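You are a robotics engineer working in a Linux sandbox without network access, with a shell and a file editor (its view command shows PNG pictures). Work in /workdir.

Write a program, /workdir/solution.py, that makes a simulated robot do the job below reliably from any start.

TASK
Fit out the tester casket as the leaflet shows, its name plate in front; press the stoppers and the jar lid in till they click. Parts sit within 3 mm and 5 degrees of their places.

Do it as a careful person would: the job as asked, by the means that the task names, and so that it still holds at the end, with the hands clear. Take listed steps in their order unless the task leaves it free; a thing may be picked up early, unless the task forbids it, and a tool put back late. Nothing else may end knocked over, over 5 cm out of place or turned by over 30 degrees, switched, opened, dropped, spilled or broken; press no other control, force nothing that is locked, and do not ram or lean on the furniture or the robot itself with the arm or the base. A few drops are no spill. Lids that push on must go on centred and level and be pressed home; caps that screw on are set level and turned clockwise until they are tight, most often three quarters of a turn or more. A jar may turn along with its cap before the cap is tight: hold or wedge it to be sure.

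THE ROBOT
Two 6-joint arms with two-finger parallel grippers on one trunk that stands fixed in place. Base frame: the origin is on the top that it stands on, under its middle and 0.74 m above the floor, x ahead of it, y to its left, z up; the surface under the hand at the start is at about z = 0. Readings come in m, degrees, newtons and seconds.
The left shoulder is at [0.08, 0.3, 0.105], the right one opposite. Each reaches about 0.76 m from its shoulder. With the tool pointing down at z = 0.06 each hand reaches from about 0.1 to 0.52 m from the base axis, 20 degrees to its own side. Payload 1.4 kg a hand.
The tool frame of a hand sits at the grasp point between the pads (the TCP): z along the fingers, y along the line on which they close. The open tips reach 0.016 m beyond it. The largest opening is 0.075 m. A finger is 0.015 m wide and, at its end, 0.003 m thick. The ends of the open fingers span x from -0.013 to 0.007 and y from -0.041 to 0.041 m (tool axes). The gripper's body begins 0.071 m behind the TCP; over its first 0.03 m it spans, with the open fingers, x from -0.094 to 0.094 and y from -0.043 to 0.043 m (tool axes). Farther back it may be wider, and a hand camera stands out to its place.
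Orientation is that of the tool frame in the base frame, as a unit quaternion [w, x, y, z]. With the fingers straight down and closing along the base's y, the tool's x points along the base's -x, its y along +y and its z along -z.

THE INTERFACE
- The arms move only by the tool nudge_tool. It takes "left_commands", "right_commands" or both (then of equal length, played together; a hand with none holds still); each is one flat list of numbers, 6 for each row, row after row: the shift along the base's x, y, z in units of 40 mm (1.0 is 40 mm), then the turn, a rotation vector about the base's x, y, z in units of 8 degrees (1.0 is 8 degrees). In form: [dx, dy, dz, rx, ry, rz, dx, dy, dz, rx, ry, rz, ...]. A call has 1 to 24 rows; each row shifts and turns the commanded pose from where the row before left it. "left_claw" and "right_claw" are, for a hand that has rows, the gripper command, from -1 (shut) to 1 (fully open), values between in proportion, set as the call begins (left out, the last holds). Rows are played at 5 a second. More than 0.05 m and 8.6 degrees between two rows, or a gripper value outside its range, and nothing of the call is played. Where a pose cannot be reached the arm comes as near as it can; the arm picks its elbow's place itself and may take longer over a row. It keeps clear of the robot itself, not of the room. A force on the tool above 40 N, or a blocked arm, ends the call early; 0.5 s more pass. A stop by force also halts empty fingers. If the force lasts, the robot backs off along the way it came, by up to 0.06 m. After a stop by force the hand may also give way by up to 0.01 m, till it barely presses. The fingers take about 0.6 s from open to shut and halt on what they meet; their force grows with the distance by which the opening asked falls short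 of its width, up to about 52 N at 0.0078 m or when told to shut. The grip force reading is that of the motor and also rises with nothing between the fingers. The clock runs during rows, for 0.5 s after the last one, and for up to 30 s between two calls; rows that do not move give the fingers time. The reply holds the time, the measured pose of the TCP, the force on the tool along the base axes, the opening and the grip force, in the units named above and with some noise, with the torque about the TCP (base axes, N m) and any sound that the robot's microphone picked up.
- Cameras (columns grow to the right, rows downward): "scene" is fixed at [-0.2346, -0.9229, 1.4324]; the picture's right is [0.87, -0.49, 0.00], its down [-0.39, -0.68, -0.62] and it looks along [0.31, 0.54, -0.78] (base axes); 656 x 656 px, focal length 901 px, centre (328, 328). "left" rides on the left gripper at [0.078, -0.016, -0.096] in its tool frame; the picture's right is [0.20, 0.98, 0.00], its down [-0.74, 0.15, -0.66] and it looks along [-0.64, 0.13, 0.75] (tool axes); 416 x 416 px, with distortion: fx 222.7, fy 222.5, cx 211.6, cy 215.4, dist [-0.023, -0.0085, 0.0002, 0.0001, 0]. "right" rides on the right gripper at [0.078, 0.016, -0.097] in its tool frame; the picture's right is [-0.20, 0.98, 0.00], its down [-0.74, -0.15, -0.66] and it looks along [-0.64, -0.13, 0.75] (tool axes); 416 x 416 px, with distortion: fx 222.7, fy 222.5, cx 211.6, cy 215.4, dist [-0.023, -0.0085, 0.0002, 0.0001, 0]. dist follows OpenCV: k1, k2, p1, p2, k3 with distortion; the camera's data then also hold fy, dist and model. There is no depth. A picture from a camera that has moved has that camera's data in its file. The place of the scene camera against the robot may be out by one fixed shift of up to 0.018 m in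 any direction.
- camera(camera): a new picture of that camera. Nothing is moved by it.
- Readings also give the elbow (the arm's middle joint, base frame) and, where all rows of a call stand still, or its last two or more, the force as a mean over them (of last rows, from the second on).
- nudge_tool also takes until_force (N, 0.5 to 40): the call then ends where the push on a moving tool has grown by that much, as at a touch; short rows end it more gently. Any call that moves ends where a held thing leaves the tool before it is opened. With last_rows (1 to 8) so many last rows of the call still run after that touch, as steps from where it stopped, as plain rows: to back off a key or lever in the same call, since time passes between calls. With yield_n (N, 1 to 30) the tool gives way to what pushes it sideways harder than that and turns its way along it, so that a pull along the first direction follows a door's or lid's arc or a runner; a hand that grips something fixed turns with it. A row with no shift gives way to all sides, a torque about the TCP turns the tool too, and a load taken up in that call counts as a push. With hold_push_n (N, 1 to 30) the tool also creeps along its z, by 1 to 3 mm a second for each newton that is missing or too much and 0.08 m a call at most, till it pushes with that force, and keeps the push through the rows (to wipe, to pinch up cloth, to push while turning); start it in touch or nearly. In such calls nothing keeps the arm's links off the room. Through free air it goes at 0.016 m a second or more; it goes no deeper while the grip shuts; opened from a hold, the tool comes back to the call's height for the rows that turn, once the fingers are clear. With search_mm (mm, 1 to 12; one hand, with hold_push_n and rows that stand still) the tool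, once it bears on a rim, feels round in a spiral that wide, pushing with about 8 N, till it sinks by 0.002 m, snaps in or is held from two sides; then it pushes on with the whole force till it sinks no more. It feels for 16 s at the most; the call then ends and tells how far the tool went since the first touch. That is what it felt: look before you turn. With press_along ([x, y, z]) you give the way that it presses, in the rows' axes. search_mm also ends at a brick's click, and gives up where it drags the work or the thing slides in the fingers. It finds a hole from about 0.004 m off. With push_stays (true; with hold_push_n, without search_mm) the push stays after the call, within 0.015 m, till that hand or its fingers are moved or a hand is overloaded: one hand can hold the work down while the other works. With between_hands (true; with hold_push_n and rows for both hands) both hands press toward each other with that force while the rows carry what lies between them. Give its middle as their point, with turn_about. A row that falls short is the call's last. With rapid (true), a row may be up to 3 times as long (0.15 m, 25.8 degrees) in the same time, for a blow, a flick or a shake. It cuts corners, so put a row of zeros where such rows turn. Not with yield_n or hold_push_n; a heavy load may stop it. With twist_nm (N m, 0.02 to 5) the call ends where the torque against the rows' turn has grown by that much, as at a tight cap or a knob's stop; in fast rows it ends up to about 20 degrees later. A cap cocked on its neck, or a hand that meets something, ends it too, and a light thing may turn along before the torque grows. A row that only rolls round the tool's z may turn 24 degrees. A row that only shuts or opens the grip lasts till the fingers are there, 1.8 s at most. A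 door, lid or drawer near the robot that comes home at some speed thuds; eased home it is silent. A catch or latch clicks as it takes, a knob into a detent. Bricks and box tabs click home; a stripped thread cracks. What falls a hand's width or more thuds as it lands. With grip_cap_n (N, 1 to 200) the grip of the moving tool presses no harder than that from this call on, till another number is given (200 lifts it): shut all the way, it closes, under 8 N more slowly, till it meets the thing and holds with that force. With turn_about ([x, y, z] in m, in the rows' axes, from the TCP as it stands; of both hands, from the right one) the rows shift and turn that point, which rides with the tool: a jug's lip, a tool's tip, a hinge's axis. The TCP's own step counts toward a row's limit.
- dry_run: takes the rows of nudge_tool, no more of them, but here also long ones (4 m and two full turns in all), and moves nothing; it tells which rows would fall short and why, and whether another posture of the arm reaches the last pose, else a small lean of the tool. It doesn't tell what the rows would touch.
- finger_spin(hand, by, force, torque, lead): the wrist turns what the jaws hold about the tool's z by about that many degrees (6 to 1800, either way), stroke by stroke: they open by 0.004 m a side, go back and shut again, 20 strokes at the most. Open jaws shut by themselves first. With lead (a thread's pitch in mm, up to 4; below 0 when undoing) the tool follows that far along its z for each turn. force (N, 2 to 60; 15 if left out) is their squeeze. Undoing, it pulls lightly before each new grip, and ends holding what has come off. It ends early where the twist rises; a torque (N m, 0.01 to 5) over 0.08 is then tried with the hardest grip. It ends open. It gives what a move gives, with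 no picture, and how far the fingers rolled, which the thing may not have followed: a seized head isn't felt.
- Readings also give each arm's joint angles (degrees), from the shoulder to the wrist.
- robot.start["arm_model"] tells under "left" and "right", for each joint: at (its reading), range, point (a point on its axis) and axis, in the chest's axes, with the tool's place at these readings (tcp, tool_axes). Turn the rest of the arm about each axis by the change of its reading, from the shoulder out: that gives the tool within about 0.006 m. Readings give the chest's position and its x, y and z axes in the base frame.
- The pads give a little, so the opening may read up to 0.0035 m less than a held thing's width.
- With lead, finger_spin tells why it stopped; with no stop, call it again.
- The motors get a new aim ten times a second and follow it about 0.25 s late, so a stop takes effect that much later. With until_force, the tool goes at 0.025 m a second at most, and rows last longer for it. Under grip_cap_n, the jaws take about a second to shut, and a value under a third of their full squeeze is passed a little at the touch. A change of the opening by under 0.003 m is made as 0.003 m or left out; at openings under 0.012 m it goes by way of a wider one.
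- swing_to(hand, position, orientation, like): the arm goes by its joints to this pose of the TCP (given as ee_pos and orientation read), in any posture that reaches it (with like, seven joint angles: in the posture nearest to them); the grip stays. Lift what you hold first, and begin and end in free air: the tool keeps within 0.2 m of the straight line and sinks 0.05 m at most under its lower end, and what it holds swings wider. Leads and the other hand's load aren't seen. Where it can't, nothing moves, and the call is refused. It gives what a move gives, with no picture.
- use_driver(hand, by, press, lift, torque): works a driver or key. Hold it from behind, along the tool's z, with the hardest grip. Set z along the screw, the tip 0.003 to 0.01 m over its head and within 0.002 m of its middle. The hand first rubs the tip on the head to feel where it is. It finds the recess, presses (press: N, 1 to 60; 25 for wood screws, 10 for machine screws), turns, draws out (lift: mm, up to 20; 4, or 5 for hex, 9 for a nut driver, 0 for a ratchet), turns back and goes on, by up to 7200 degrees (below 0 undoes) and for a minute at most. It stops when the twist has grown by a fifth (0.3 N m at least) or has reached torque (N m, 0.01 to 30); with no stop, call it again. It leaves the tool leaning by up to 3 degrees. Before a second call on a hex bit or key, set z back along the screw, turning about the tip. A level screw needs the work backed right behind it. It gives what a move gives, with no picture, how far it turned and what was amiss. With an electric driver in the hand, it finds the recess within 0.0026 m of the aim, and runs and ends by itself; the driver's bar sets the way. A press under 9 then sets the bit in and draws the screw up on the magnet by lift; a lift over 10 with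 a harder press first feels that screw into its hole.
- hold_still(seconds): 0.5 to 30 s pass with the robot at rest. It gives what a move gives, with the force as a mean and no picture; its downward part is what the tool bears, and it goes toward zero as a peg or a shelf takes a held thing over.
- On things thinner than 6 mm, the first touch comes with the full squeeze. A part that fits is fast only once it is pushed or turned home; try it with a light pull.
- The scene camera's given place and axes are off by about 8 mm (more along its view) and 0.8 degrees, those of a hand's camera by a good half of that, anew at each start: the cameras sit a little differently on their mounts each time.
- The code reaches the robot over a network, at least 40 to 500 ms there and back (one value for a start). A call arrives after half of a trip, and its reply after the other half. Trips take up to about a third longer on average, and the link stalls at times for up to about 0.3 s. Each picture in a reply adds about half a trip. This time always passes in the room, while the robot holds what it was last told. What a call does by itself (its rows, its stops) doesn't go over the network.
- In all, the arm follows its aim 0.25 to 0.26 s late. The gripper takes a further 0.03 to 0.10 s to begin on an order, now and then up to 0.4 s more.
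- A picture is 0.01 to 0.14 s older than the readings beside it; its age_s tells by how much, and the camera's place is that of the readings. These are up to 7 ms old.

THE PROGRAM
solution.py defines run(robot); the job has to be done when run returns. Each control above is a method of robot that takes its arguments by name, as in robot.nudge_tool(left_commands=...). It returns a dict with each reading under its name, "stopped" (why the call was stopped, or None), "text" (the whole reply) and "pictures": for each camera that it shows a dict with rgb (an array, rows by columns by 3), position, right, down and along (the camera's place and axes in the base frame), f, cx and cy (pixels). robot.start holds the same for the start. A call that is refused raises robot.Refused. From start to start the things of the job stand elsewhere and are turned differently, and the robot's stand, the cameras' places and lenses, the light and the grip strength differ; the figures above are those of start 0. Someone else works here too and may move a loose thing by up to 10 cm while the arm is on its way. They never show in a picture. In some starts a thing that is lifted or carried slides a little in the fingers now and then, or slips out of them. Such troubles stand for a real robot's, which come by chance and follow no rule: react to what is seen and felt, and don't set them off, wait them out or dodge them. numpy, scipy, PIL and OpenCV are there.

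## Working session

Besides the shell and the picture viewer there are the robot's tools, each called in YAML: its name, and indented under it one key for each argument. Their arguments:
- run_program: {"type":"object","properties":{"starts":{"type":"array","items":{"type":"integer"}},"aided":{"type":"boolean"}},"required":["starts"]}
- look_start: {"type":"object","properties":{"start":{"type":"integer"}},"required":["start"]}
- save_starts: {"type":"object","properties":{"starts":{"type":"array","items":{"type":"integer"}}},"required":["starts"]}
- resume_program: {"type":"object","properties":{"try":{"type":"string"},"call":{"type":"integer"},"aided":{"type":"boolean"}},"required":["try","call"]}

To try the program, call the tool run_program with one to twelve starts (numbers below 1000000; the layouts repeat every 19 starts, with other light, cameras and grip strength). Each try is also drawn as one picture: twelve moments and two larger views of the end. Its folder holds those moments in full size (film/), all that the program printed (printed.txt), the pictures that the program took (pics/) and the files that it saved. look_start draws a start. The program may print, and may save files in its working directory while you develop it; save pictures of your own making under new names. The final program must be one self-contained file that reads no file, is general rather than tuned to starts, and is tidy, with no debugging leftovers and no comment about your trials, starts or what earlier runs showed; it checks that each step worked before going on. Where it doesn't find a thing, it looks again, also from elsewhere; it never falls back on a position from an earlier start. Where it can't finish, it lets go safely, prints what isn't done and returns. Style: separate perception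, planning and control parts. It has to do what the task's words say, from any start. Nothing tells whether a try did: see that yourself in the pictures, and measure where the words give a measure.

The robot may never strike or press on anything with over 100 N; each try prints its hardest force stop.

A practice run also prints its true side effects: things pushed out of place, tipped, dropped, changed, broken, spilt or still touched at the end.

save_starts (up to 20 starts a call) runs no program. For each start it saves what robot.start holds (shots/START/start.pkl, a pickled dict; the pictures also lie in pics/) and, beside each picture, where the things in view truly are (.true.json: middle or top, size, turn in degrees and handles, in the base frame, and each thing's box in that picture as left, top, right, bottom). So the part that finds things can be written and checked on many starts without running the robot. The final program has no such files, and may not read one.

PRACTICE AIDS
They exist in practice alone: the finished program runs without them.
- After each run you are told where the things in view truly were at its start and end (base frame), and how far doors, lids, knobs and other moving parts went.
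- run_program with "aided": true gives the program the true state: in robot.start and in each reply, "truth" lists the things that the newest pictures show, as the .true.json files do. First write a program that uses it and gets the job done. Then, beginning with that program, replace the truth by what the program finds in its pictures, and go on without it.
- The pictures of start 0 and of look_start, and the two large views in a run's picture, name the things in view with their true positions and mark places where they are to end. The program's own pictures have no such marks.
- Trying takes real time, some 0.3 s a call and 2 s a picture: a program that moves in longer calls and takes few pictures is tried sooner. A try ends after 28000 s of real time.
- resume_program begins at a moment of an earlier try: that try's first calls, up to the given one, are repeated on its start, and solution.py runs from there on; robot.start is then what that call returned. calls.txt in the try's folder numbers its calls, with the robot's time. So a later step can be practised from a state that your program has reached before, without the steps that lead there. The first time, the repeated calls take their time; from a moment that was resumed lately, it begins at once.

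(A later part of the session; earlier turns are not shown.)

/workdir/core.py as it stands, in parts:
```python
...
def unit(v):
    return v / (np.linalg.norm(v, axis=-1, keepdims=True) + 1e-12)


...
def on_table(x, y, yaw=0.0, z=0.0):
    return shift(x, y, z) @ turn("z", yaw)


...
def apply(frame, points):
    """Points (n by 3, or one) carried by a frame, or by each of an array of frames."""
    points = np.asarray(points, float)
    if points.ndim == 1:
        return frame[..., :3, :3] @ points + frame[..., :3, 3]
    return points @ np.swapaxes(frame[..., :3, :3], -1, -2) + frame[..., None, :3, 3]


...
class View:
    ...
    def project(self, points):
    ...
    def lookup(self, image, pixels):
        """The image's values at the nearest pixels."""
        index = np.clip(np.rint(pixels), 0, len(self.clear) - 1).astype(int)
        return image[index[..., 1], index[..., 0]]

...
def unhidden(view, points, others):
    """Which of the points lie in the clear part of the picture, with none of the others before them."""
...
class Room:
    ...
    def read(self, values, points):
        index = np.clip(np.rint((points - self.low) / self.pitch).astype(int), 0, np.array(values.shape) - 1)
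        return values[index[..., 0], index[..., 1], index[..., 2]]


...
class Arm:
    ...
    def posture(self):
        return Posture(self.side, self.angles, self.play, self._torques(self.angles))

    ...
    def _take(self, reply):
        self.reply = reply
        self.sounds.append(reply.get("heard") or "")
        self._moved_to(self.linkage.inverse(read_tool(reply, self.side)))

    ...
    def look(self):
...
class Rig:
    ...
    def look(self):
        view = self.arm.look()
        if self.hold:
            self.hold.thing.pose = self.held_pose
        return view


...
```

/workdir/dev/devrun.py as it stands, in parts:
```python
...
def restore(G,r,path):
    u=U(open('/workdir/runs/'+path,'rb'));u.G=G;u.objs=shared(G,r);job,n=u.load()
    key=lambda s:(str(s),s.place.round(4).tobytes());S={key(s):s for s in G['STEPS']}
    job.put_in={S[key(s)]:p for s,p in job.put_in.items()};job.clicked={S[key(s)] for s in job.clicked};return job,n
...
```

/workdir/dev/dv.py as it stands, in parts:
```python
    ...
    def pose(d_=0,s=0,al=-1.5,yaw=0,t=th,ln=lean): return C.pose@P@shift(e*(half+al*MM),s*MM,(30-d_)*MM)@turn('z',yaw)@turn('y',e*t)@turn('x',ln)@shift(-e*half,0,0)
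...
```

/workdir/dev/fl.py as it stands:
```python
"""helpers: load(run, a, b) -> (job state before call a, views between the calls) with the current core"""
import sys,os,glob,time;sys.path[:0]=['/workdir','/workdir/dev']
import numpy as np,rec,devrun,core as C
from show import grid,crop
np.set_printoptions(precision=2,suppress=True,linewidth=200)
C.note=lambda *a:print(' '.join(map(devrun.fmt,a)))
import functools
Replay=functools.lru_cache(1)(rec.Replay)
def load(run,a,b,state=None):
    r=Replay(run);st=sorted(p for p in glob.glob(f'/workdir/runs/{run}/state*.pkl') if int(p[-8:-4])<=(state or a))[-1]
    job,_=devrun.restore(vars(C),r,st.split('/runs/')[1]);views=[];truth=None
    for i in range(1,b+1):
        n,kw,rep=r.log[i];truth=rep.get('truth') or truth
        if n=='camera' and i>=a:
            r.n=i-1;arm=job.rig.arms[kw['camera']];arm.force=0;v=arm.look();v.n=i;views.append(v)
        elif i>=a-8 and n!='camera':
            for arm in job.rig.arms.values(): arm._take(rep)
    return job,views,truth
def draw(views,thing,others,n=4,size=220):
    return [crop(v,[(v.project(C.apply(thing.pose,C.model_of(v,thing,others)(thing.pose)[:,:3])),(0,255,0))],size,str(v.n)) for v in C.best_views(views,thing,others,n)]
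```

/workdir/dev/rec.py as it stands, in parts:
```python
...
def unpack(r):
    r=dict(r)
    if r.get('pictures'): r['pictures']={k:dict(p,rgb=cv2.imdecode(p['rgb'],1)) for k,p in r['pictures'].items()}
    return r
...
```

View /workdir/v/a.png

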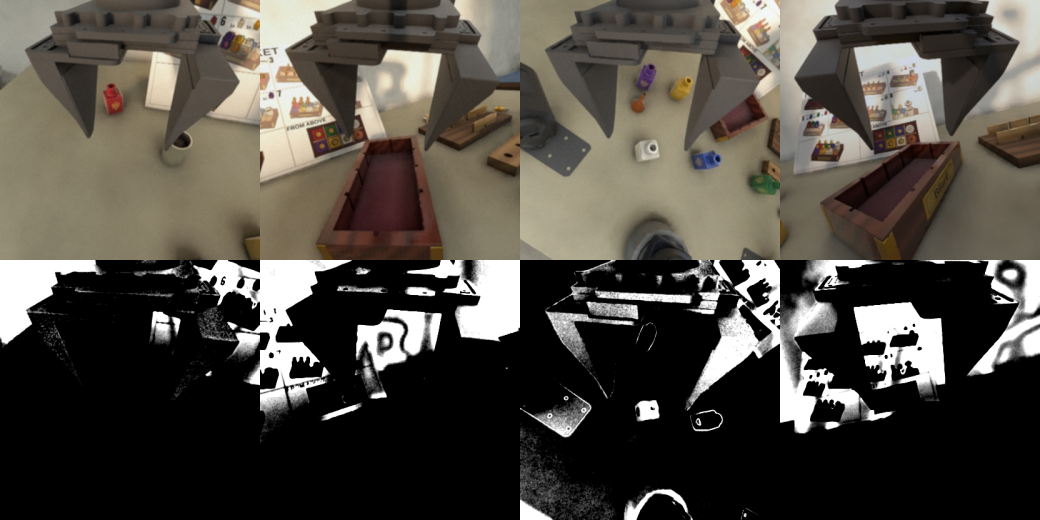

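```bash
cd /workdir; export OMP_NUM_THREADS=1 OPENBLAS_NUM_THREADS=1 && cat > dev/lcache.py <<'EOF'
# cache the survey views (posed with the run's own calibration) and the job state for each recorded run
from fl import *
import pickle,re,cv2
C.note=lambda *a:None
class Part(rec.Replay):
    def __init__(s,run,stop):
        s.log=[]
        with open(f'/workdir/runs/{run}/rec.pkl','rb') as f:
            for _ in range(stop): s.log.append(pickle.load(f))
        s.start=rec.unpack(s.log[0][2]);s.n=0;s.truth=None;s.time=0
def survey(run):
    L=open(f'/workdir/runs/{run}/log.txt').read().splitlines()
    n=int(next(l for l in L if ' find ' in l).split()[0])
    st=sorted(glob.glob(f'/workdir/runs/{run}/state*.pkl'))[0];r=Part(run,n+1)
    job,_=devrun.restore(vars(C),r,st.split('/runs/')[1]);views=[]
    for i in range(1,n+1):
        name,kw,rep=r.log[i]
        if name=='camera' and i>3:
            r.n=i-1;arm=job.rig.arms[kw['camera']];arm.force=0;v=arm.look();v.n=i;views.append(v)
        elif name!='camera':
            for arm in job.rig.arms.values(): arm._take(rep)
    views=[v for side in C.SIDES for v in [v for v in views if v.posture.side==side][-8:]]
    return job,views,r.log[0][2].get('truth')
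RUNS=[d.split('/')[-1] for p in ('028','029','030','032','035','037') for d in sorted(glob.glob(f'/workdir/runs/{p}_*'))]
if __name__=='__main__':
    def hsv(views,pts,others):
        out=[]
        for v in views:
            p=pts[C.unhidden(v,pts,others)&(C.unit(pts-v.eye)@v.pose[:3,2]>.6)]
            if len(p): out.append(v.lookup(v.smooth,v.project(p))/v.table_colour*C.TABLE_COLOUR)
        c=np.vstack(out).astype(np.float32);return cv2.cvtColor(c[None],cv2.COLOR_RGB2HSV)[0]
    for run in RUNS:
        job,views,_=survey(run);pose=job.bench.leaflet.pose
        if pose is None: pose=C.on_table(.53,.05,0)
        others=[t for t in job.bench.known if t is not job.bench.leaflet]
        a=hsv(views,C.apply(pose,np.array([(z*.577,y,z) for z in(8,14,20,26) for y in range(-200,201,10)])*1e-3),others)
        b=hsv(views,C.apply(pose,np.array([(x,y,0) for x in(-8,-12,-16) for y in range(-200,201,10)])*1e-3),others)
        q=lambda x:' '.join('%.2f'%t for t in np.percentile(x,(15,50,85)))
        sc=[l.split()[-2:] for l in open(f'/workdir/runs/{run}/log.txt') if 'find leaflet' in l][:1]
        print(run[-3:],'paper s',q(a[:,1]),'v',q(a[:,2]),'| table s',q(b[:,1]),'v',q(b[:,2]),*sc,pose[:2,3].round(2))
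EOF
cd dev && time python3 lcache.py
```

```text
115 paper s 0.08 0.09 0.37 v 0.52 1.25 1.45 | table s 0.19 0.20 0.21 v 0.77 0.88 0.99 ['0.40', '1.00'] [ 0.5  -0.08]
119 paper s 0.06 0.08 0.41 v 0.49 1.16 1.35 | table s 0.17 0.21 0.22 v 0.63 0.75 0.85 ['0.43', '1.00'] [0.56 0.16]
132 paper s 0.07 0.08 0.38 v 0.54 1.21 1.44 | table s 0.19 0.21 0.22 v 0.70 0.80 0.94 ['0.41', '1.00'] [0.54 0.03]
133 paper s 0.07 0.08 0.39 v 0.42 1.10 1.26 | table s 0.16 0.20 0.23 v 0.61 0.74 0.87 ['0.43', '1.00'] [0.56 0.06]
134 paper s 0.06 0.07 0.37 v 0.56 1.23 1.49 | table s 0.17 0.19 0.20 v 0.72 0.84 0.94 ['0.40', '0.97'] [ 0.5  -0.08]
135 paper s 0.08 0.09 0.38 v 0.47 1.13 1.34 | table s 0.15 0.20 0.22 v 0.72 0.83 0.96 ['0.41', '0.95'] [ 0.55 -0.15]
136 paper s 0.07 0.13 0.48 v 0.65 1.47 2.04 | table s 0.17 0.21 0.25 v 0.71 0.88 1.07 ['0.32', '1.00'] [0.55 0.08]
137 paper s 0.07 0.08 0.37 v 0.47 1.12 1.31 | table s 0.20 0.22 0.23 v 0.55 0.69 0.84 ['0.42', '1.00'] [ 0.55 -0.1 ]
138 paper s 0.08 0.09 0.37 v 0.48 1.13 1.32 | table s 0.17 0.21 0.22 v 0.62 0.74 0.90 ['0.42', '0.98'] [0.56 0.16]
139 paper s 0.05 0.08 0.47 v 0.87 1.80 2.38 | table s 0.15 0.23 0.26 v 0.86 1.10 1.39 ['0.43', '1.00'] [ 0.55 -0.13]
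138 paper s 0.08 0.09 0.38 v 0.48 1.12 1.32 | table s 0.18 0.21 0.22 v 0.62 0.73 0.87 ['0.43', '0.99'] [0.56 0.16]
140 paper s 0.07 0.08 0.40 v 0.50 1.17 1.34 | table s 0.15 0.20 0.21 v 0.70 0.78 0.91 ['0.41', '0.99'] [ 0.57 -0.03]
141 paper s 0.06 0.07 0.38 v 0.51 1.18 1.33 | table s 0.20 0.21 0.23 v 0.62 0.70 0.77 ['0.41', '1.00'] [ 0.54 -0.02]
142 paper s 0.07 0.08 0.41 v 0.53 1.21 1.38 | table s 0.12 0.21 0.23 v 0.80 0.88 0.99 ['0.40', '0.97'] [0.57 0.  ]
143 paper s 0.07 0.08 0.39 v 0.52 1.17 1.33 | table s 0.20 0.22 0.24 v 0.67 0.80 0.96 ['0.38', '0.99'] [ 0.56 -0.03]
144 paper s 0.08 0.09 0.38 v 0.48 1.19 1.33 | table s 0.17 0.20 0.22 v 0.70 0.78 0.89 ['0.40', '0.97'] [ 0.54 -0.01]
145 paper s 0.06 0.08 0.40 v 0.44 1.07 1.31 | table s 0.11 0.20 0.22 v 0.60 0.72 0.84 ['0.43', '1.00'] [ 0.55 -0.08]
146 paper s 0.07 0.08 0.37 v 0.47 1.25 1.42 | table s 0.18 0.20 0.22 v 0.78 0.88 0.97 ['0.38', '0.99'] [ 0.48 -0.11]
147 paper s 0.05 0.11 0.49 v 0.66 1.61 2.07 | table s 0.18 0.23 0.25 v 0.74 1.02 1.18 ['0.40', '1.00'] [0.5  0.14]
148 paper s 0.06 0.14 0.52 v 0.71 1.50 2.10 | table s 0.18 0.21 0.25 v 0.66 0.78 0.90 [ 0.5  -0.01]
142 paper s 0.07 0.08 0.41 v 0.48 1.19 1.35 | table s 0.11 0.21 0.22 v 0.79 0.88 0.99 ['0.39', '0.98'] [0.57 0.  ]
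149 paper s 0.08 0.09 0.38 v 0.45 1.08 1.33 | table s 0.19 0.21 0.23 v 0.58 0.72 0.96 ['0.39', '1.00'] [ 0.5  -0.06]
150 paper s 0.06 0.07 0.42 v 0.46 1.15 1.32 | table s 0.18 0.20 0.22 v 0.72 0.80 0.89 ['0.44', '1.00'] [0.55 0.06]
151 paper s 0.08 0.09 0.39 v 0.51 1.18 1.37 | table s 0.18 0.22 0.23 v 0.75 0.83 0.96 ['0.40', '1.00'] [0.54 0.03]
152 paper s 0.08 0.09 0.38 v 0.48 1.08 1.27 | table s 0.14 0.21 0.22 v 0.63 0.78 0.91 ['0.43', '0.97'] [0.56 0.06]
153 paper s 0.06 0.07 0.38 v 0.51 1.19 1.27 | table s 0.19 0.21 0.22 v 0.74 0.84 0.94 ['0.40', '1.00'] [ 0.5  -0.08]
154 paper s 0.07 0.08 0.37 v 0.51 1.15 1.34 | table s 0.16 0.20 0.21 v 0.72 0.83 0.94 ['0.42', '0.97'] [ 0.55 -0.15]
155 paper s 0.06 0.09 0.48 v 0.66 1.30 1.95 | table s 0.14 0.23 0.26 v 0.70 0.94 1.18 ['0.43', '1.00'] [0.55 0.08]
156 paper s 0.07 0.08 0.40 v 0.50 1.23 1.43 | table s 0.19 0.22 0.23 v 0.68 0.81 0.93 ['0.44', '0.98'] [ 0.55 -0.1 ]
157 paper s 0.08 0.09 0.39 v 0.48 1.19 1.41 | table s 0.18 0.21 0.22 v 0.67 0.84 1.02 ['0.40', '0.99'] [0.56 0.16]
153 paper s 0.06 0.07 0.37 v 0.51 1.21 1.27 | table s 0.19 0.21 0.22 v 0.74 0.83 0.94 ['0.39', '1.00'] [ 0.5  -0.08]
158 paper s 0.07 0.07 0.35 v 0.50 1.28 1.46 | table s 0.15 0.20 0.21 v 0.76 0.86 0.94 ['0.45', '1.00'] [ 0.55 -0.13]
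159 paper s 0.07 0.08 0.41 v 0.49 1.16 1.35 | table s 0.12 0.20 0.21 v 0.71 0.83 0.94 ['0.42', '0.99'] [ 0.57 -0.03]
160 paper s 0.04 0.06 0.36 v 0.49 1.12 1.26 | table s 0.17 0.19 0.22 v 0.58 0.68 0.78 ['0.40', '1.00'] [ 0.53 -0.02]
161 paper s 0.05 0.06 0.39 v 0.51 1.23 1.39 | table s 0.17 0.20 0.21 v 0.77 0.88 0.97 ['0.43', '0.98'] [0.56 0.  ]
162 paper s 0.06 0.07 0.44 v 0.47 1.10 1.47 | table s 0.16 0.21 0.23 v 0.48 0.82 1.09 ['0.42', '0.96'] [ 0.57 -0.02]
163 paper s 0.07 0.08 0.37 v 0.51 1.19 1.38 | table s 0.13 0.19 0.20 v 0.65 0.76 0.86 ['0.41', '1.00'] [ 0.55 -0.01]
164 paper s 0.06 0.08 0.41 v 0.47 1.09 1.35 | table s 0.11 0.20 0.22 v 0.67 0.81 0.93 ['0.42', '0.95'] [ 0.55 -0.07]
165 paper s 0.06 0.07 0.40 v 0.48 1.22 1.42 | table s 0.16 0.19 0.21 v 0.69 0.82 0.93 ['0.39', '0.98'] [ 0.48 -0.11]
166 paper s 0.06 0.07 0.42 v 0.46 1.20 1.44 | table s 0.17 0.20 0.21 v 0.72 0.83 0.93 ['0.39', '1.00'] [0.5  0.15]
173 paper s 0.07 0.08 0.35 v 0.54 1.19 1.36 | table s 0.18 0.20 0.21 v 0.83 0.92 0.99 ['0.42', '1.00'] [ 0.55 -0.14]
177 paper s 0.06 0.07 0.36 v 0.58 1.38 1.58 | table s 0.19 0.21 0.22 v 0.85 0.94 1.03 ['0.46', '1.00'] [ 0.55 -0.13]
178 paper s 0.05 0.06 0.40 v 0.57 1.29 1.43 | table s 0.14 0.19 0.20 v 0.73 0.82 0.93 ['0.42', '1.00'] [ 0.57 -0.03]
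179 paper s 0.05 0.06 0.37 v 0.45 1.20 1.44 | table s 0.13 0.16 0.20 v 0.63 0.75 0.93 ['0.39', '1.00'] [ 0.54 -0.02]
180 paper s 0.05 0.07 0.46 v 0.76 1.54 2.00 | table s 0.15 0.20 0.23 v 0.79 0.93 1.08 ['0.43', '0.99'] [ 0.56 -0.  ]
181 paper s 0.06 0.07 0.41 v 0.50 1.21 1.39 | table s 0.20 0.21 0.22 v 0.70 0.82 0.94 ['0.41', '0.98'] [ 0.56 -0.02]
182 paper s 0.05 0.08 0.49 v 0.50 1.12 1.93 | table s 0.15 0.23 0.29 v 0.60 0.80 1.14 ['0.40', '0.95'] [ 0.54 -0.01]
183 paper s 0.06 0.07 0.40 v 0.47 1.13 1.35 | table s 0.13 0.20 0.21 v 0.68 0.83 0.93 ['0.40', '0.99'] [ 0.55 -0.07]
184 paper s 0.05 0.06 0.38 v 0.56 1.32 1.50 | table s 0.18 0.20 0.21 v 0.79 0.92 1.03 ['0.39', '1.00'] [ 0.48 -0.11]
185 paper s 0.06 0.07 0.40 v 0.51 1.25 1.48 | table s 0.19 0.20 0.21 v 0.73 0.86 0.97 ['0.39', '1.00'] [0.5  0.15]
193 paper s 0.10 0.16 0.30 v 0.70 1.19 1.63 | table s 0.21 0.23 0.25 v 0.81 0.98 1.11 [0.53 0.05]
real	0m25.960s
user	0m24.286s
sys	0m0.371s
```

```bash
cd /workdir; cmp solution.py dev/final_036.py && echo same; ls; ls dev; wc -l src/*; cat dev/lcache.py
```

```text
same
__pycache__
bench
build.py
core.py
dev
mont.py
pics
runs
shots
solution.py
src
start0
v
__pycache__
b1.py
b2.py
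b3.py
b4.py
b5.py
b6.py
b7.py
b8.py
b9.py
bl.py
c1.py
calls.py
cb.py
cbx.py
cmp.py
ctl.py
devrun.py
drops.py
dv.py
ed.py
endcheck.py
ent.py
ex.py
fb.py
final_024.py
final_034.py
final_036.py
fl.py
fr.py
hb.py
kin.py
lagplot.py
lcache.py
leaf.py
lf.py
lint.py
mb.py
mc.py
mdump.py
mg.py
mv.py
pics.py
pl.py
pres.py
presd.py
rec.py
replay.py
resume.py
s1.py
s10.py
s11.py
s2.py
s3.py
s4.py
s5.py
s6.py
s7.py
s8.py
s9.py
same.py
show.py
slides.py
sm.py
src_033
sv.py
t1.py
t2.py
t3.py
t4.py
t5.py
t6.py
t7.py
tidy1.py
track.py
u1.py
u2.py
u3.py
vis.py
yawb.py
yawdump.py
   195 src/a_base.py
   213 src/b_shapes.py
   188 src/c_vision.py
   124 src/d_calib.py
   169 src/e_bench.py
   284 src/f_find.py
   125 src/f_lost.py
   139 src/g_plan.py
   290 src/h_grasp.py
   155 src/m_arm.py
   327 src/n_rig.py
   280 src/p_hand.py
   231 src/q_job.py
  2720 total
# cache the survey views (posed with the run's own calibration) and the job state for each recorded run
from fl import *
import pickle,re,cv2
C.note=lambda *a:None
class Part(rec.Replay):
    def __init__(s,run,stop):
        s.log=[]
        with open(f'/workdir/runs/{run}/rec.pkl','rb') as f:
            for _ in range(stop): s.log.append(pickle.load(f))
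        s.start=rec.unpack(s.log[0][2]);s.n=0;s.truth=None;s.time=0
def survey(run):
    L=open(f'/workdir/runs/{run}/log.txt').read().splitlines()
    n=int(next(l for l in L if ' find ' in l).split()[0])
    st=sorted(glob.glob(f'/workdir/runs/{run}/state*.pkl'))[0];r=Part(run,n+1)
    job,_=devrun.restore(vars(C),r,st.split('/runs/')[1]);views=[]
    for i in range(1,n+1):
        name,kw,rep=r.log[i]
        if name=='camera' and i>3:
            r.n=i-1;arm=job.rig.arms[kw['camera']];arm.force=0;v=arm.look();v.n=i;views.append(v)
        elif name!='camera':
            for arm in job.rig.arms.values(): arm._take(rep)
    views=[v for side in C.SIDES for v in [v for v in views if v.posture.side==side][-8:]]
    return job,views,r.log[0][2].get('truth')
RUNS=[d.split('/')[-1] for p in ('028','029','030','032','035','037') for d in sorted(glob.glob(f'/workdir/runs/{p}_*'))]
if __name__=='__main__':
    def hsv(views,pts,others):
        out=[]
        for v in views:
            p=pts[C.unhidden(v,pts,others)&(C.unit(pts-v.eye)@v.pose[:3,2]>.6)]
            if len(p): out.append(v.lookup(v.smooth,v.project(p))/v.table_colour*C.TABLE_COLOUR)
        c=np.vstack(out).astype(np.float32);return cv2.cvtColor(c[None],cv2.COLOR_RGB2HSV)[0]
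    for run in RUNS:
        job,views,_=survey(run);pose=job.bench.leaflet.pose
        if pose is None: pose=C.on_table(.53,.05,0)
        others=[t for t in job.bench.known if t is not job.bench.leaflet]
        a=hsv(views,C.apply(pose,np.array([(z*.577,y,z) for z in(8,14,20,26) for y in range(-200,201,10)])*1e-3),others)
        b=hsv(views,C.apply(pose,np.array([(x,y,0) for x in(-8,-12,-16) for y in range(-200,201,10)])*1e-3),others)
        q=lambda x:' '.join('%.2f'%t for t in np.percentile(x,(15,50,85)))
        sc=[l.split()[-2:] for l in open(f'/workdir/runs/{run}/log.txt') if 'find leaflet' in l][:1]
        print(run[-3:],'paper s',q(a[:,1]),'v',q(a[:,2]),'| table s',q(b[:,1]),'v',q(b[:,2]),*sc,pose[:2,3].round(2))
```

```bash
cd /workdir; cat src/e_bench.py src/f_find.py
```

```text
# ======================================================================================
# Perception: measuring a thing whose place is roughly known
# ======================================================================================


def lying(radius, height):
    return at(0, 0, radius) @ turn("y", -90) @ at(0, 0, -height / 2)


UPRIGHT = np.eye(4)
IN_DIVIDER_RACK, IN_STOPPER_RACK = at(0, 0, 7), at(0, 0, 9)
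LYING_STOPPER, LYING_DECANTER = lying(9, 36), lying(17.5, 50)
LYING_FUNNEL = at(0, 0, 11.5) @ turn("y", -105) @ at(0, 0, -24)

# Ranges of hue, saturation and value, in a picture that is balanced on the table's colour.
TABLE_COLOUR = np.array([1.08, 1.05, 0.87])
PAINTS = {
    "red": ((-14, 11), (0.5, 2), (0.35, 9)), "green": ((100, 175), (0.2, 2), (0.2, 9)),
    "blue": ((200, 246), (0.25, 2), (0.2, 9)), "purple": ((250, 305), (0.18, 2), (0.2, 9)),
    "yellow": ((37, 62), (0.58, 2), (0.45, 9)), "white": ((-180, 400), (-1, 0.125), (0.62, 9)),
    "gold": ((35, 64), (0.5, 2), (0.4, 9)), "copper": ((14, 33), (0.48, 2), (0.35, 9)),
    "dark": ((-180, 400), (-1, 2), (-1, 0.47)), "rosewood": ((-25, 21), (0.25, 0.75), (0.1, 1.3)),
    "wood": ((22, 42), (0.33, 0.7), (0.25, 9)), "pale": ((33, 46), (0.3, 0.58), (0.6, 9)),
}
LOOK_ALIKES = {"stopper": "yellow decanter"}  # what passes for a part's paint when it is seen behind that part
COLOURS = ("red", "green", "blue", "purple", "yellow", "white")


def rings(*circles):
    """Points round circles that are given as (radius, z) in mm."""
    return np.array([(radius * np.cos(angle), radius * np.sin(angle), z)
                     for radius, z in circles for angle in np.arange(45, 405, 45) * DEG]).reshape(-1, 3) * MM


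def lattice(xs, ys, zs):
    return np.array(list(itertools.product(xs, ys, zs)), float) * MM


# Points just inside a part that show its paint (None is the colour in its name).
MARKS = {
    LONG_DIVIDER: [("pale", lattice(range(-78, 79, 12), [0], [29.5]))],
    SHORT_DIVIDER: [("pale", lattice(range(-39, 40, 6), [0], [29.5]))],
    DECANTER: [(None, np.vstack([lattice((-14, 0, 14), (-14, 0, 14), (4, 23, 42)), rings((7, 53), (7.5, 61))]))],
    JAR: [("dark", rings((5, 54), (11, 54)))],
    FUNNEL: [("copper", np.vstack([rings((15, 2), (9, 13), (3, 25)), lattice([0], [0], range(30, 55, 3))]))],
    LID: [("white", rings((15, 8.5), (9, 10), (3.5, 22)))],
    STOPPER: [("gold", rings((6.5, 13.5), (6.5, 23), (2.5, 31))), ("white", rings((2.5, 3)))],
}

# The shares of its edges and of its paint beyond which a part is told from its empty place in the casket.
TELLING = {LONG_DIVIDER: (0.72, 0.4), SHORT_DIVIDER: (0.75, 0.45), DECANTER: (0.85, 0.2), FUNNEL: (0.72, 0.35),
           JAR: (0.55, np.inf), STOPPER: (np.inf, 0.5), LID: (np.inf, 0.68)}


def flattened(frame):
    return on_table(frame[0, 3], frame[1, 3], heading(frame[:3, 0]))


@dataclass(eq=False)
class Thing:
    """Something on the table. Its stance is its pose against its spot on the table's plane."""

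    name: str
    shape: Shape
    pose: np.ndarray = None  # None while it has not been found
    stance: np.ndarray = field(default_factory=lambda: UPRIGHT)
    place: np.ndarray = None  # its pose against the casket, once it is in there
    fallen: bool = False  # whether it came to rest by itself, so that its stance is known but roughly
    misses: tuple = ()  # the poses of the tool in which taking it came to nothing

    @property
    def spot(self):
        return flattened(self.pose @ invert(self.stance))

    @property
    def middle(self):
        return apply(self.pose, self.shape.middle)


def in_front(view, thing, others):
    """Those of the others that may stand between the camera and the thing."""
    way, result = thing.middle - view.eye, []
    for other in others:
        share = np.clip((other.middle - view.eye) @ way / (way @ way), 0, 1)
        miss = np.linalg.norm(other.middle - view.eye - share * way)
        if other is not thing and miss < other.shape.radius + thing.shape.radius:
            result.append(other)
    return result


def unhidden(view, points, others):
    """Which of the points lie in the clear part of the picture, with none of the others before them."""
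    seen = view.lookup(view.clear, view.project(points))
    for other in others:
        local = invert(other.pose)
        seen[seen] = ~crossed(other.shape.blocks, apply(local, view.eye), apply(local, points[seen]), -0.5 * MM)
    return seen


def model_of(view, thing, others):
    """A function from the thing's pose to its edge points that can be seen in the view."""
    others = in_front(view, thing, others)

    def model(pose):
        edges = thing.shape.edges(apply(invert(pose), view.eye))
        return edges[unhidden(view, apply(pose, edges[:, :3]), others)]

    return model


def painted(view, paint):
    """How well each pixel has the paint. A burnt-out channel may truly be brighter; three of them count as white."""

    def match(colours):
        balanced = (colours / view.table_colour * TABLE_COLOUR).astype(np.float32)
        balanced[colours.min(-1) > 232] = 2.0
        hue, saturation, value = cv2.split(cv2.cvtColor(balanced, cv2.COLOR_RGB2HSV))
        levels = zip((wrap(hue - 145) + 145, saturation, value), PAINTS[paint], (4, 0.05, 0.1))
        return np.prod([np.clip(0.5 + np.minimum(level - low, high - level) / soft, 0, 1)
                        for level, (low, high), soft in levels], 0)

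    return np.maximum(match(view.smooth), match(view.smooth * (1 + np.float32(0.13) * (view.smooth > 250))))


def marks_of(thing):
    return [(paint or thing.name.split()[0], points) for paint, points in MARKS.get(thing.shape, ())]


def tint_of(view, thing, others):
    """A function from poses near the thing's own to the share of its telling marks that show their paint."""
    before = in_front(view, thing, others)
    alike = [other for other in others if other.name == LOOK_ALIKES.get(thing.name)]

    def telling(points):
        return unhidden(view, points, before) & unhidden(view, 2 * points - view.eye, alike)

    marks = [(painted(view, paint), points[telling(apply(thing.pose, points))]) for paint, points in marks_of(thing)]

    def tint(poses):
        total = sum(view.lookup(paint, view.project(apply(poses, points))).sum(-1) for paint, points in marks)
        return (total + 0.5) / (sum(len(points) for _, points in marks) + 1)

    return tint


def measure(view, thing, others, slack=3.0, twist=3.0):
    """Fit a thing at rest that may be some mm (slack) and degrees (twist) from where it is believed.

    A decanter's round neck fits however it is turned, so with 5 degrees of doubt or more all its turns are tried.
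    """
    lean = 1.5 if thing.fallen else 0.3
    doubt = carried(spread(slack, slack, 0.8, lean, lean, twist), invert(thing.stance))
    yaws = (0, 22.5, 45, -22.5) if thing.shape is DECANTER and thing.stance is UPRIGHT and twist >= 5 else (0,)
    model, tint = model_of(view, thing, others), tint_of(view, thing, others)
    fits = [locate(view, model, thing.spot @ turn("z", yaw) @ thing.stance, doubt, tint) for yaw in yaws]
    return max(fits, key=lambda fit: fit.merit + 0.04 * (fit is fits[0]))


def presence(part, fit):
    """Above 0 if a fit shows the part in the casket, by its edges or its paint; below 0 if it shows an empty place."""
    least_support, least_tint = TELLING[part.shape]
    return min(1, fit.count / 40) * max(fit.support - least_support, fit.tint - least_tint)


def measure_held(view, thing, others, pinch, swing):
    """Fit a thing that is pinched at that frame of its own and may have swung by some degrees."""
    swivel = 3 * (thing.shape is DECANTER)
    doubt = carried(spread(1.5, 0.5, 0.7, 0.4, swing, 0.7), pinch) + spread(0, 0, 0, 0, 0, swivel)
    return locate(view, model_of(view, thing, others), thing.pose, doubt, tint_of(view, thing, others))
# ======================================================================================
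# Perception: finding the things
# ======================================================================================

GRID = 3 * MM
TABLE_GRID = np.stack(np.meshgrid(np.arange(-0.07, 0.72, GRID), np.arange(-0.63, 0.63, GRID), indexing="ij"), -1)


def over_table(points):
    """Whether things with these middles would be on the table, clear of its edges and of the wall."""
    return (np.abs(points[..., 0] - 0.32) < 0.375) & (np.abs(points[..., 1]) < 0.605)


@dataclass
class Sign:
    """How a thing shows from above: flat patches of paint (None is the colour in its name)."""

    stance: np.ndarray
    patches: list
    yaws: np.ndarray = (0,)  # the turns of the patches to try
    twist: float = 1.0  # how far its true turn may be from theirs


# The sign of each thing as it usually rests, and then as it lies if it has toppled.
SIGNS = {
    CASKET: [Sign(UPRIGHT, [("rosewood", block(93, 51, 30, 30))], np.arange(0, 180, 5), 4)],
    LEAFLET: [Sign(UPRIGHT, [("white", block(25, 212, 5, 5, x=25))], np.arange(-20, 21, 2), 2)],
    DIVIDER_RACK: [Sign(UPRIGHT, [("wood", block(104, 60, 18, 18))], np.arange(0, 180, 4), 3)],
    STOPPER_RACK: [Sign(UPRIGHT, [("wood", block(126, 19, 18, 18))], np.arange(0, 180, 3), 2)],
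    DECANTER: [Sign(UPRIGHT, [(None, drum(17, 30, 30))], twist=8),
               Sign(LYING_DECANTER, [(None, block(22, 17, 30, 30, x=2.5)), (None, block(8, 8, 24, 24, x=-30))],
                    np.arange(0, 360, 10), 8)],
    JAR: [Sign(UPRIGHT, [("dark", drum(14, 54, 54))])],
    FUNNEL: [Sign(UPRIGHT, [("copper", drum(15, 6, 6))])],
    LID: [Sign(UPRIGHT, [("white", drum(16, 10, 10))])],
    STOPPER: [Sign(LYING_STOPPER, [("gold", block(10, 7, 10, 10, x=-3, rounding=5)),
                                   ("white", block(4, 4, 10, 10, x=12))], np.arange(0, 360, 15), 10)],
}


def table_colour(views):
    points = np.c_[TABLE_GRID[40:190:3, 15:-15:3].reshape(-1, 2), np.zeros(50 * 130)]
    colours = np.vstack([view.lookup(view.smooth, view.project(points[unhidden(view, points, ())])) for view in views])
    greys = colours.mean(1, keepdims=True) + 1
    return np.median(colours / greys, 0) * np.median(greys)


def paint_share(views, points, paint, others):
    """The share of the paint where the views show the points, and in how many views that is."""
    seen = [view.lookup(painted(view, paint), view.project(points[unhidden(view, points, others)])) for view in views]
    count = sum(map(len, seen))
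    return sum(map(np.sum, seen)) / max(count, 1), count / len(points)


def paint_map(views, paint, level, others):
    """For each cell of the table's grid at a level, the share of the views in which it has the paint."""
    points = np.c_[TABLE_GRID.reshape(-1, 2), np.full(TABLE_GRID.size // 2, level)]
    total, weights = np.zeros(len(points)), np.full(len(points), 1e-3)
    for view in views:
        free = view.clear.copy()
        for other in others:
            free &= ~view.outline(apply(other.pose, other.shape.corners), 1)
        cells = np.flatnonzero(unit(points - view.eye) @ view.pose[:3, 2] > 0.6)
        pixels = view.project(points[cells])
        weight = view.lookup(free, pixels) * unit(view.eye - points[cells])[:, 2] ** 3
        total[cells] += weight * view.lookup(painted(view, paint), pixels)
        weights[cells] += weight
    return (total / (weights + 0.03)).reshape(TABLE_GRID.shape[:2]).astype(np.float32)


def likely_spots(views, thing, sign, others, count):
    """The spots where the sign's patches fit best, with none of their paint round them."""
    scores = np.zeros((len(sign.yaws),) + TABLE_GRID.shape[:2], np.float32)
    for paint, patch in sign.patches:
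        shares = paint_map(views, paint or thing.name.split()[0], patch[2], others)
        reach = int((np.linalg.norm(np.abs(patch[:2]) + patch[3:5]) + 0.016) / GRID)
        cells = np.stack(np.mgrid[-reach:reach + 1, -reach:reach + 1, :1], -1)[:, :, 0] * GRID + patch[2] * UP
        for score, yaw in zip(scores, sign.yaws):
            away = Shape([patch]).distance(apply(turn("z", -yaw), cells))
            inside, around = away < 1e-6, (away > 5 * MM) & (away < 14 * MM)
            score += cv2.filter2D(shares, -1, inside / inside.sum() - around / around.sum()) / len(sign.patches)
    best = scores.max(0) * over_table(TABLE_GRID)
    peaks = np.argwhere((best == ndimage.maximum_filter(best, 9)) & (best > 0.1))
    peaks = sorted(map(tuple, peaks), key=lambda peak: -best[peak])[:count]
    return [(best[peak], on_table(*TABLE_GRID[peak], sign.yaws[scores[:, peak[0], peak[1]].argmax()]))
            for peak in peaks]


def best_views(views, thing, others, count):
    """The views that show most of the thing, from near and from above."""

    def worth(view):
        shown = unhidden(view, apply(thing.pose, thing.shape.skin), in_front(view, thing, others)).mean()
        return shown**2 * np.sqrt(abs(unit(view.eye - thing.middle)[2])) / np.linalg.norm(view.eye - thing.middle)

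    ranked = sorted(((worth(view), index) for index, view in enumerate(views)), reverse=True)
    return [views[index] for value, index in ranked[:count] if value > max(0.3 * ranked[0][0], 0.1)]


def confirm(views, thing, others, twist):
    """Fit the thing in the views that show most of it, and keep the fit that all bear out best; gives how well."""
    views, start, best = best_views(views, thing, others, 3), replace(thing), 0.0
    for view in views:
        fit = measure(view, start, others, 6, twist)
        if fit.merit > 0.45:
            guess = replace(thing, pose=flattened(fit.pose @ invert(thing.stance)) @ thing.stance)
            merits = [fit.merit] + [measure(other, guess, others, 2, min(twist, 4)).merit
                                    for other in views if other is not view]
            if (max(merits) + np.mean(merits)) / 2 > best:
                thing.pose, best = guess.pose, (max(merits) + np.mean(merits)) / 2
        if best > 0.8:
            break
    return best


def overlaps(thing, others, fringe):
    """Whether more than that share of the thing lies inside the others."""
    points = apply(thing.pose, 0.8 * thing.shape.skin + 0.2 * thing.shape.middle)
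    inside = [other.shape.distance(apply(invert(other.pose), points)) < -0.5 * MM for other in others]
    return np.any(inside, 0).mean() > fringe


def guesses(views, thing, others, count, hints, toppled):
    """Poses worth a fit: score by colour, pose, stance, doubt about the turn, and how far the fit may stray."""
    for sign in SIGNS.get(thing.shape, ())[:1 + toppled]:
        for score, spot in likely_spots(views, thing, sign, others, count):
            yield score, spot @ sign.stance, sign.stance, sign.twist, np.inf
    for spot, stance, stray in hints:
        point = apply(spot @ stance, thing.shape.middle[None] + 7 * MM * UP)
        share, _ = paint_share(views, point, marks_of(thing)[0][0], others)
        yield max(share, 0.3), spot @ stance, stance, 2.0, stray


def find(views, missing, others, hints, toppled):
    """Look for things that are all alike, and give the best places found to as many of them as there are.

    While some stay missing, it gives leads: spots that have their colour but were not borne out, each after its score.
    """
    found, leads = [], []
    for score, pose, stance, twist, stray in guesses(views, missing[0], others, 2 * len(missing) + 2, hints, toppled):
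        guess = Thing(missing[0].name, missing[0].shape, pose, stance)
        support = confirm(views, guess, others, twist) if score > 0.25 else 0.0
        note("find", guess.name, guess.spot[:2, 3], heading(guess.spot[:3, 0]), score, support) if score > 0.29 else 0  # DEV
        worth = score + 1.5 * support
        if support > 0.55 and worth > 1.42 and over_table(guess.middle) and distance(guess.pose, pose) < stray:
            found.append((worth, guess, 0.1 if np.isinf(stray) else 0.65))
        elif score > 0.6 and np.isinf(stray):
            leads.append((score, *pose[:2, 3]))
    missing, others = list(missing), list(others)
    for _, guess, fringe in sorted(found, key=lambda entry: -entry[0]):
        if missing and not overlaps(guess, others, fringe):
            thing = missing.pop(0)
            thing.pose, thing.stance, thing.fallen = guess.pose, guess.stance, False
        others.append(guess)
    return leads if missing else []


def free_fit(view, model, expected, covariance):
    """Search by the covariance, then let go of it, so that the fit says what the picture alone says."""
    start = locate(view, model, expected, covariance, samples=4800, keep=8).pose
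    return refine(view, model, start, spread(8, 8, 8, 4, 4, 4))


def facing_like(pose, other):
    """The casket's pose or its half turn, whichever is nearer to the other, if there is one."""
    return pose if other is None or pose[:3, 0] @ other[:3, 0] > 0 else pose @ turn("z", 180)


def casket_model(view, pose, contents, others):
    contents = [replace(part, pose=pose @ part.place) for part in contents]
    return model_of(view, Thing("", CASKET, pose), others + contents)


def spot_casket(view, before, contents, others):
    """The best fit of the casket anywhere in a view whose own pose may be some degrees and centimetres out."""
    best = NO_FIT
    for _, spot in likely_spots([view], Thing("", CASKET), SIGNS[CASKET][0], others, 3):
        spot, ray = facing_like(spot, before), unit(spot[:3, 3] - view.eye)
        model = casket_model(view, spot, contents, others)
        for beyond in (0, -15, 15, -30, 30):
            fit = free_fit(view, model, shift(beyond * MM * ray) @ spot, spread(8, 8, 6, 2.2, 2.2, 5))
            if fit.support > best.support and fit.count > 120 and abs(fit.pose[2, 3]) < 0.04:
                best = fit
        note("spot", spot[:2, 3], _, best.support, best.count)  # DEV
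        if best.support > 0.8:
            break
    return best


def plate_evidence(views, casket, others):
    """Above 0 if the name plate is on the casket's -y side, as its frame has it; below 0 if on the other."""
    evidence = 0.0
    for side in (1, -1):
        points = apply(casket.pose, lattice(range(-36, 37, 4), [-side * 51.5], (12, 20, 28)))
        facing = [view for view in views if unit(view.eye - points.mean(0)) @ casket.pose[:3, 1] * side < -0.25]
        share, count = paint_share(facing, points, "gold", [other for other in others if other is not casket])
        note("plate", side, share, count)  # DEV
        evidence += side * (min(share, 0.4) - 0.2) / 0.2 * min(count, 1.0)
    return evidence


class Bench:
    """All that is known of the things on the table."""

    RACK_SLOTS = {LONG_DIVIDER: [at(0, 48, 0)], SHORT_DIVIDER: [at(-52, 0, 0), at(52, 0, 0), at(0, -48, 0)]}
    RACK_HOLES = [at(x, 0, 0) for x in range(-105, 106, 42)]
    IN_PLACE = 5 * MM  # a part that is found this near its place in the casket is in it

    def __init__(self):
        self.casket, self.leaflet = Thing("casket", CASKET), Thing("leaflet", LEAFLET)
        self.divider_rack, self.stopper_rack = Thing("divider rack", DIVIDER_RACK), Thing("stopper rack", STOPPER_RACK)
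        self.fixtures = [self.leaflet, self.divider_rack, self.stopper_rack]
        self.parts = ([Thing("long divider", LONG_DIVIDER)] + [Thing("short divider", SHORT_DIVIDER) for _ in range(3)]
                      + [Thing(f"{colour} decanter", DECANTER) for colour in COLOURS]
                      + [Thing("jar", JAR), Thing("funnel", FUNNEL), Thing("lid", LID)]
                      + [Thing("stopper", STOPPER) for _ in range(6)])
        self.stands = [Thing("pole", POLE, np.eye(4))] + [Thing("arm's foot", ARM_FOOT, on_table(*base[:2]))
                                                          for base in ARM_BASES.values()]

    @property
    def things(self):
        return [self.casket] + self.fixtures + self.parts

    @property
    def known(self):
        return [thing for thing in self.things if thing.pose is not None]

    def besides(self, thing):
        return [other for other in self.known if other is not thing]

    @property
    def missing(self):
        return [thing for thing in self.things if thing.pose is None]

    def loose(self, name=None):
        return [part for part in self.parts if part.place is None and name in (None, part.name)]

    def fitted(self, name):
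        return next((part for part in self.parts if part.place is not None and part.name == name), None)

    def goal(self, step):
        """The pose that the step's part is to have; None while what it goes into is not there."""
        host = self.fitted(step.host) if step.host else self.casket
        return None if host is None or host.pose is None else host.pose @ step.place

    def move_casket(self, pose):
        """Put the casket and all that is in it at the pose; None if it is lost."""
        self.casket.pose = pose
        for part in self.parts:
            if part.place is not None:
                part.pose = None if pose is None else pose @ part.place

    def find(self, views, toppled=False):
        """Look in the views for the things that are missing; gives the spots that are most worth a closer look."""
        leads = []
        for _, alike in itertools.groupby(self.missing, lambda thing: thing.name):
            alike = list(alike)
            leads += find(views, alike, self.known + self.stands, self._hints(alike[0]), toppled)
            if alike[0] is self.divider_rack and self.divider_rack.pose is not None:
                self._turn_rack(views)
        return [np.array(spot) for _, *spot in sorted(leads, reverse=True)[:2]]

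    def _hints(self, thing):
        """Free places that are made for the thing: the spot, the stance there, and how far off it may be."""
        hints = []
        if thing.shape is STOPPER and self.stopper_rack.pose is not None:
            hints += [(self.stopper_rack.pose @ hole, IN_STOPPER_RACK, 25 * MM) for hole in self.RACK_HOLES]
        if thing.shape in self.RACK_SLOTS and self.divider_rack.pose is not None:
            slots = self.RACK_SLOTS[thing.shape]
            hints += [(self.divider_rack.pose @ slot, IN_DIVIDER_RACK, 25 * MM) for slot in slots]
        if thing.shape is LONG_DIVIDER or self.fitted("long divider"):
            goals = [self.goal(step) for step in STEPS
                     if step.part == thing.name and step.host != LOOK_ALIKES.get(step.part, "")]
            hints += [(flattened(goal), upwards(goal[2, 3]), self.IN_PLACE) for goal in goals if goal is not None]
        taken = [other.pose for other in self.known if other.shape is thing.shape]
        return [hint for hint in hints if all(distance(hint[0] @ hint[1], pose) > 15 * MM for pose in taken)]

    def _turn_rack(self, views):
        """The rack alone looks the same both ways round; the long divider tells which way it stands, and just where."""
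        slot = self.RACK_SLOTS[LONG_DIVIDER][0] @ IN_DIVIDER_RACK
        dividers = [Thing("", LONG_DIVIDER, self.divider_rack.pose @ turn("z", yaw) @ slot, IN_DIVIDER_RACK)
                    for yaw in (0, 180)]
        divider = max(dividers, key=lambda divider: confirm(views, divider, self.known, 1.5))
        self.divider_rack.pose = divider.pose @ invert(slot)
```

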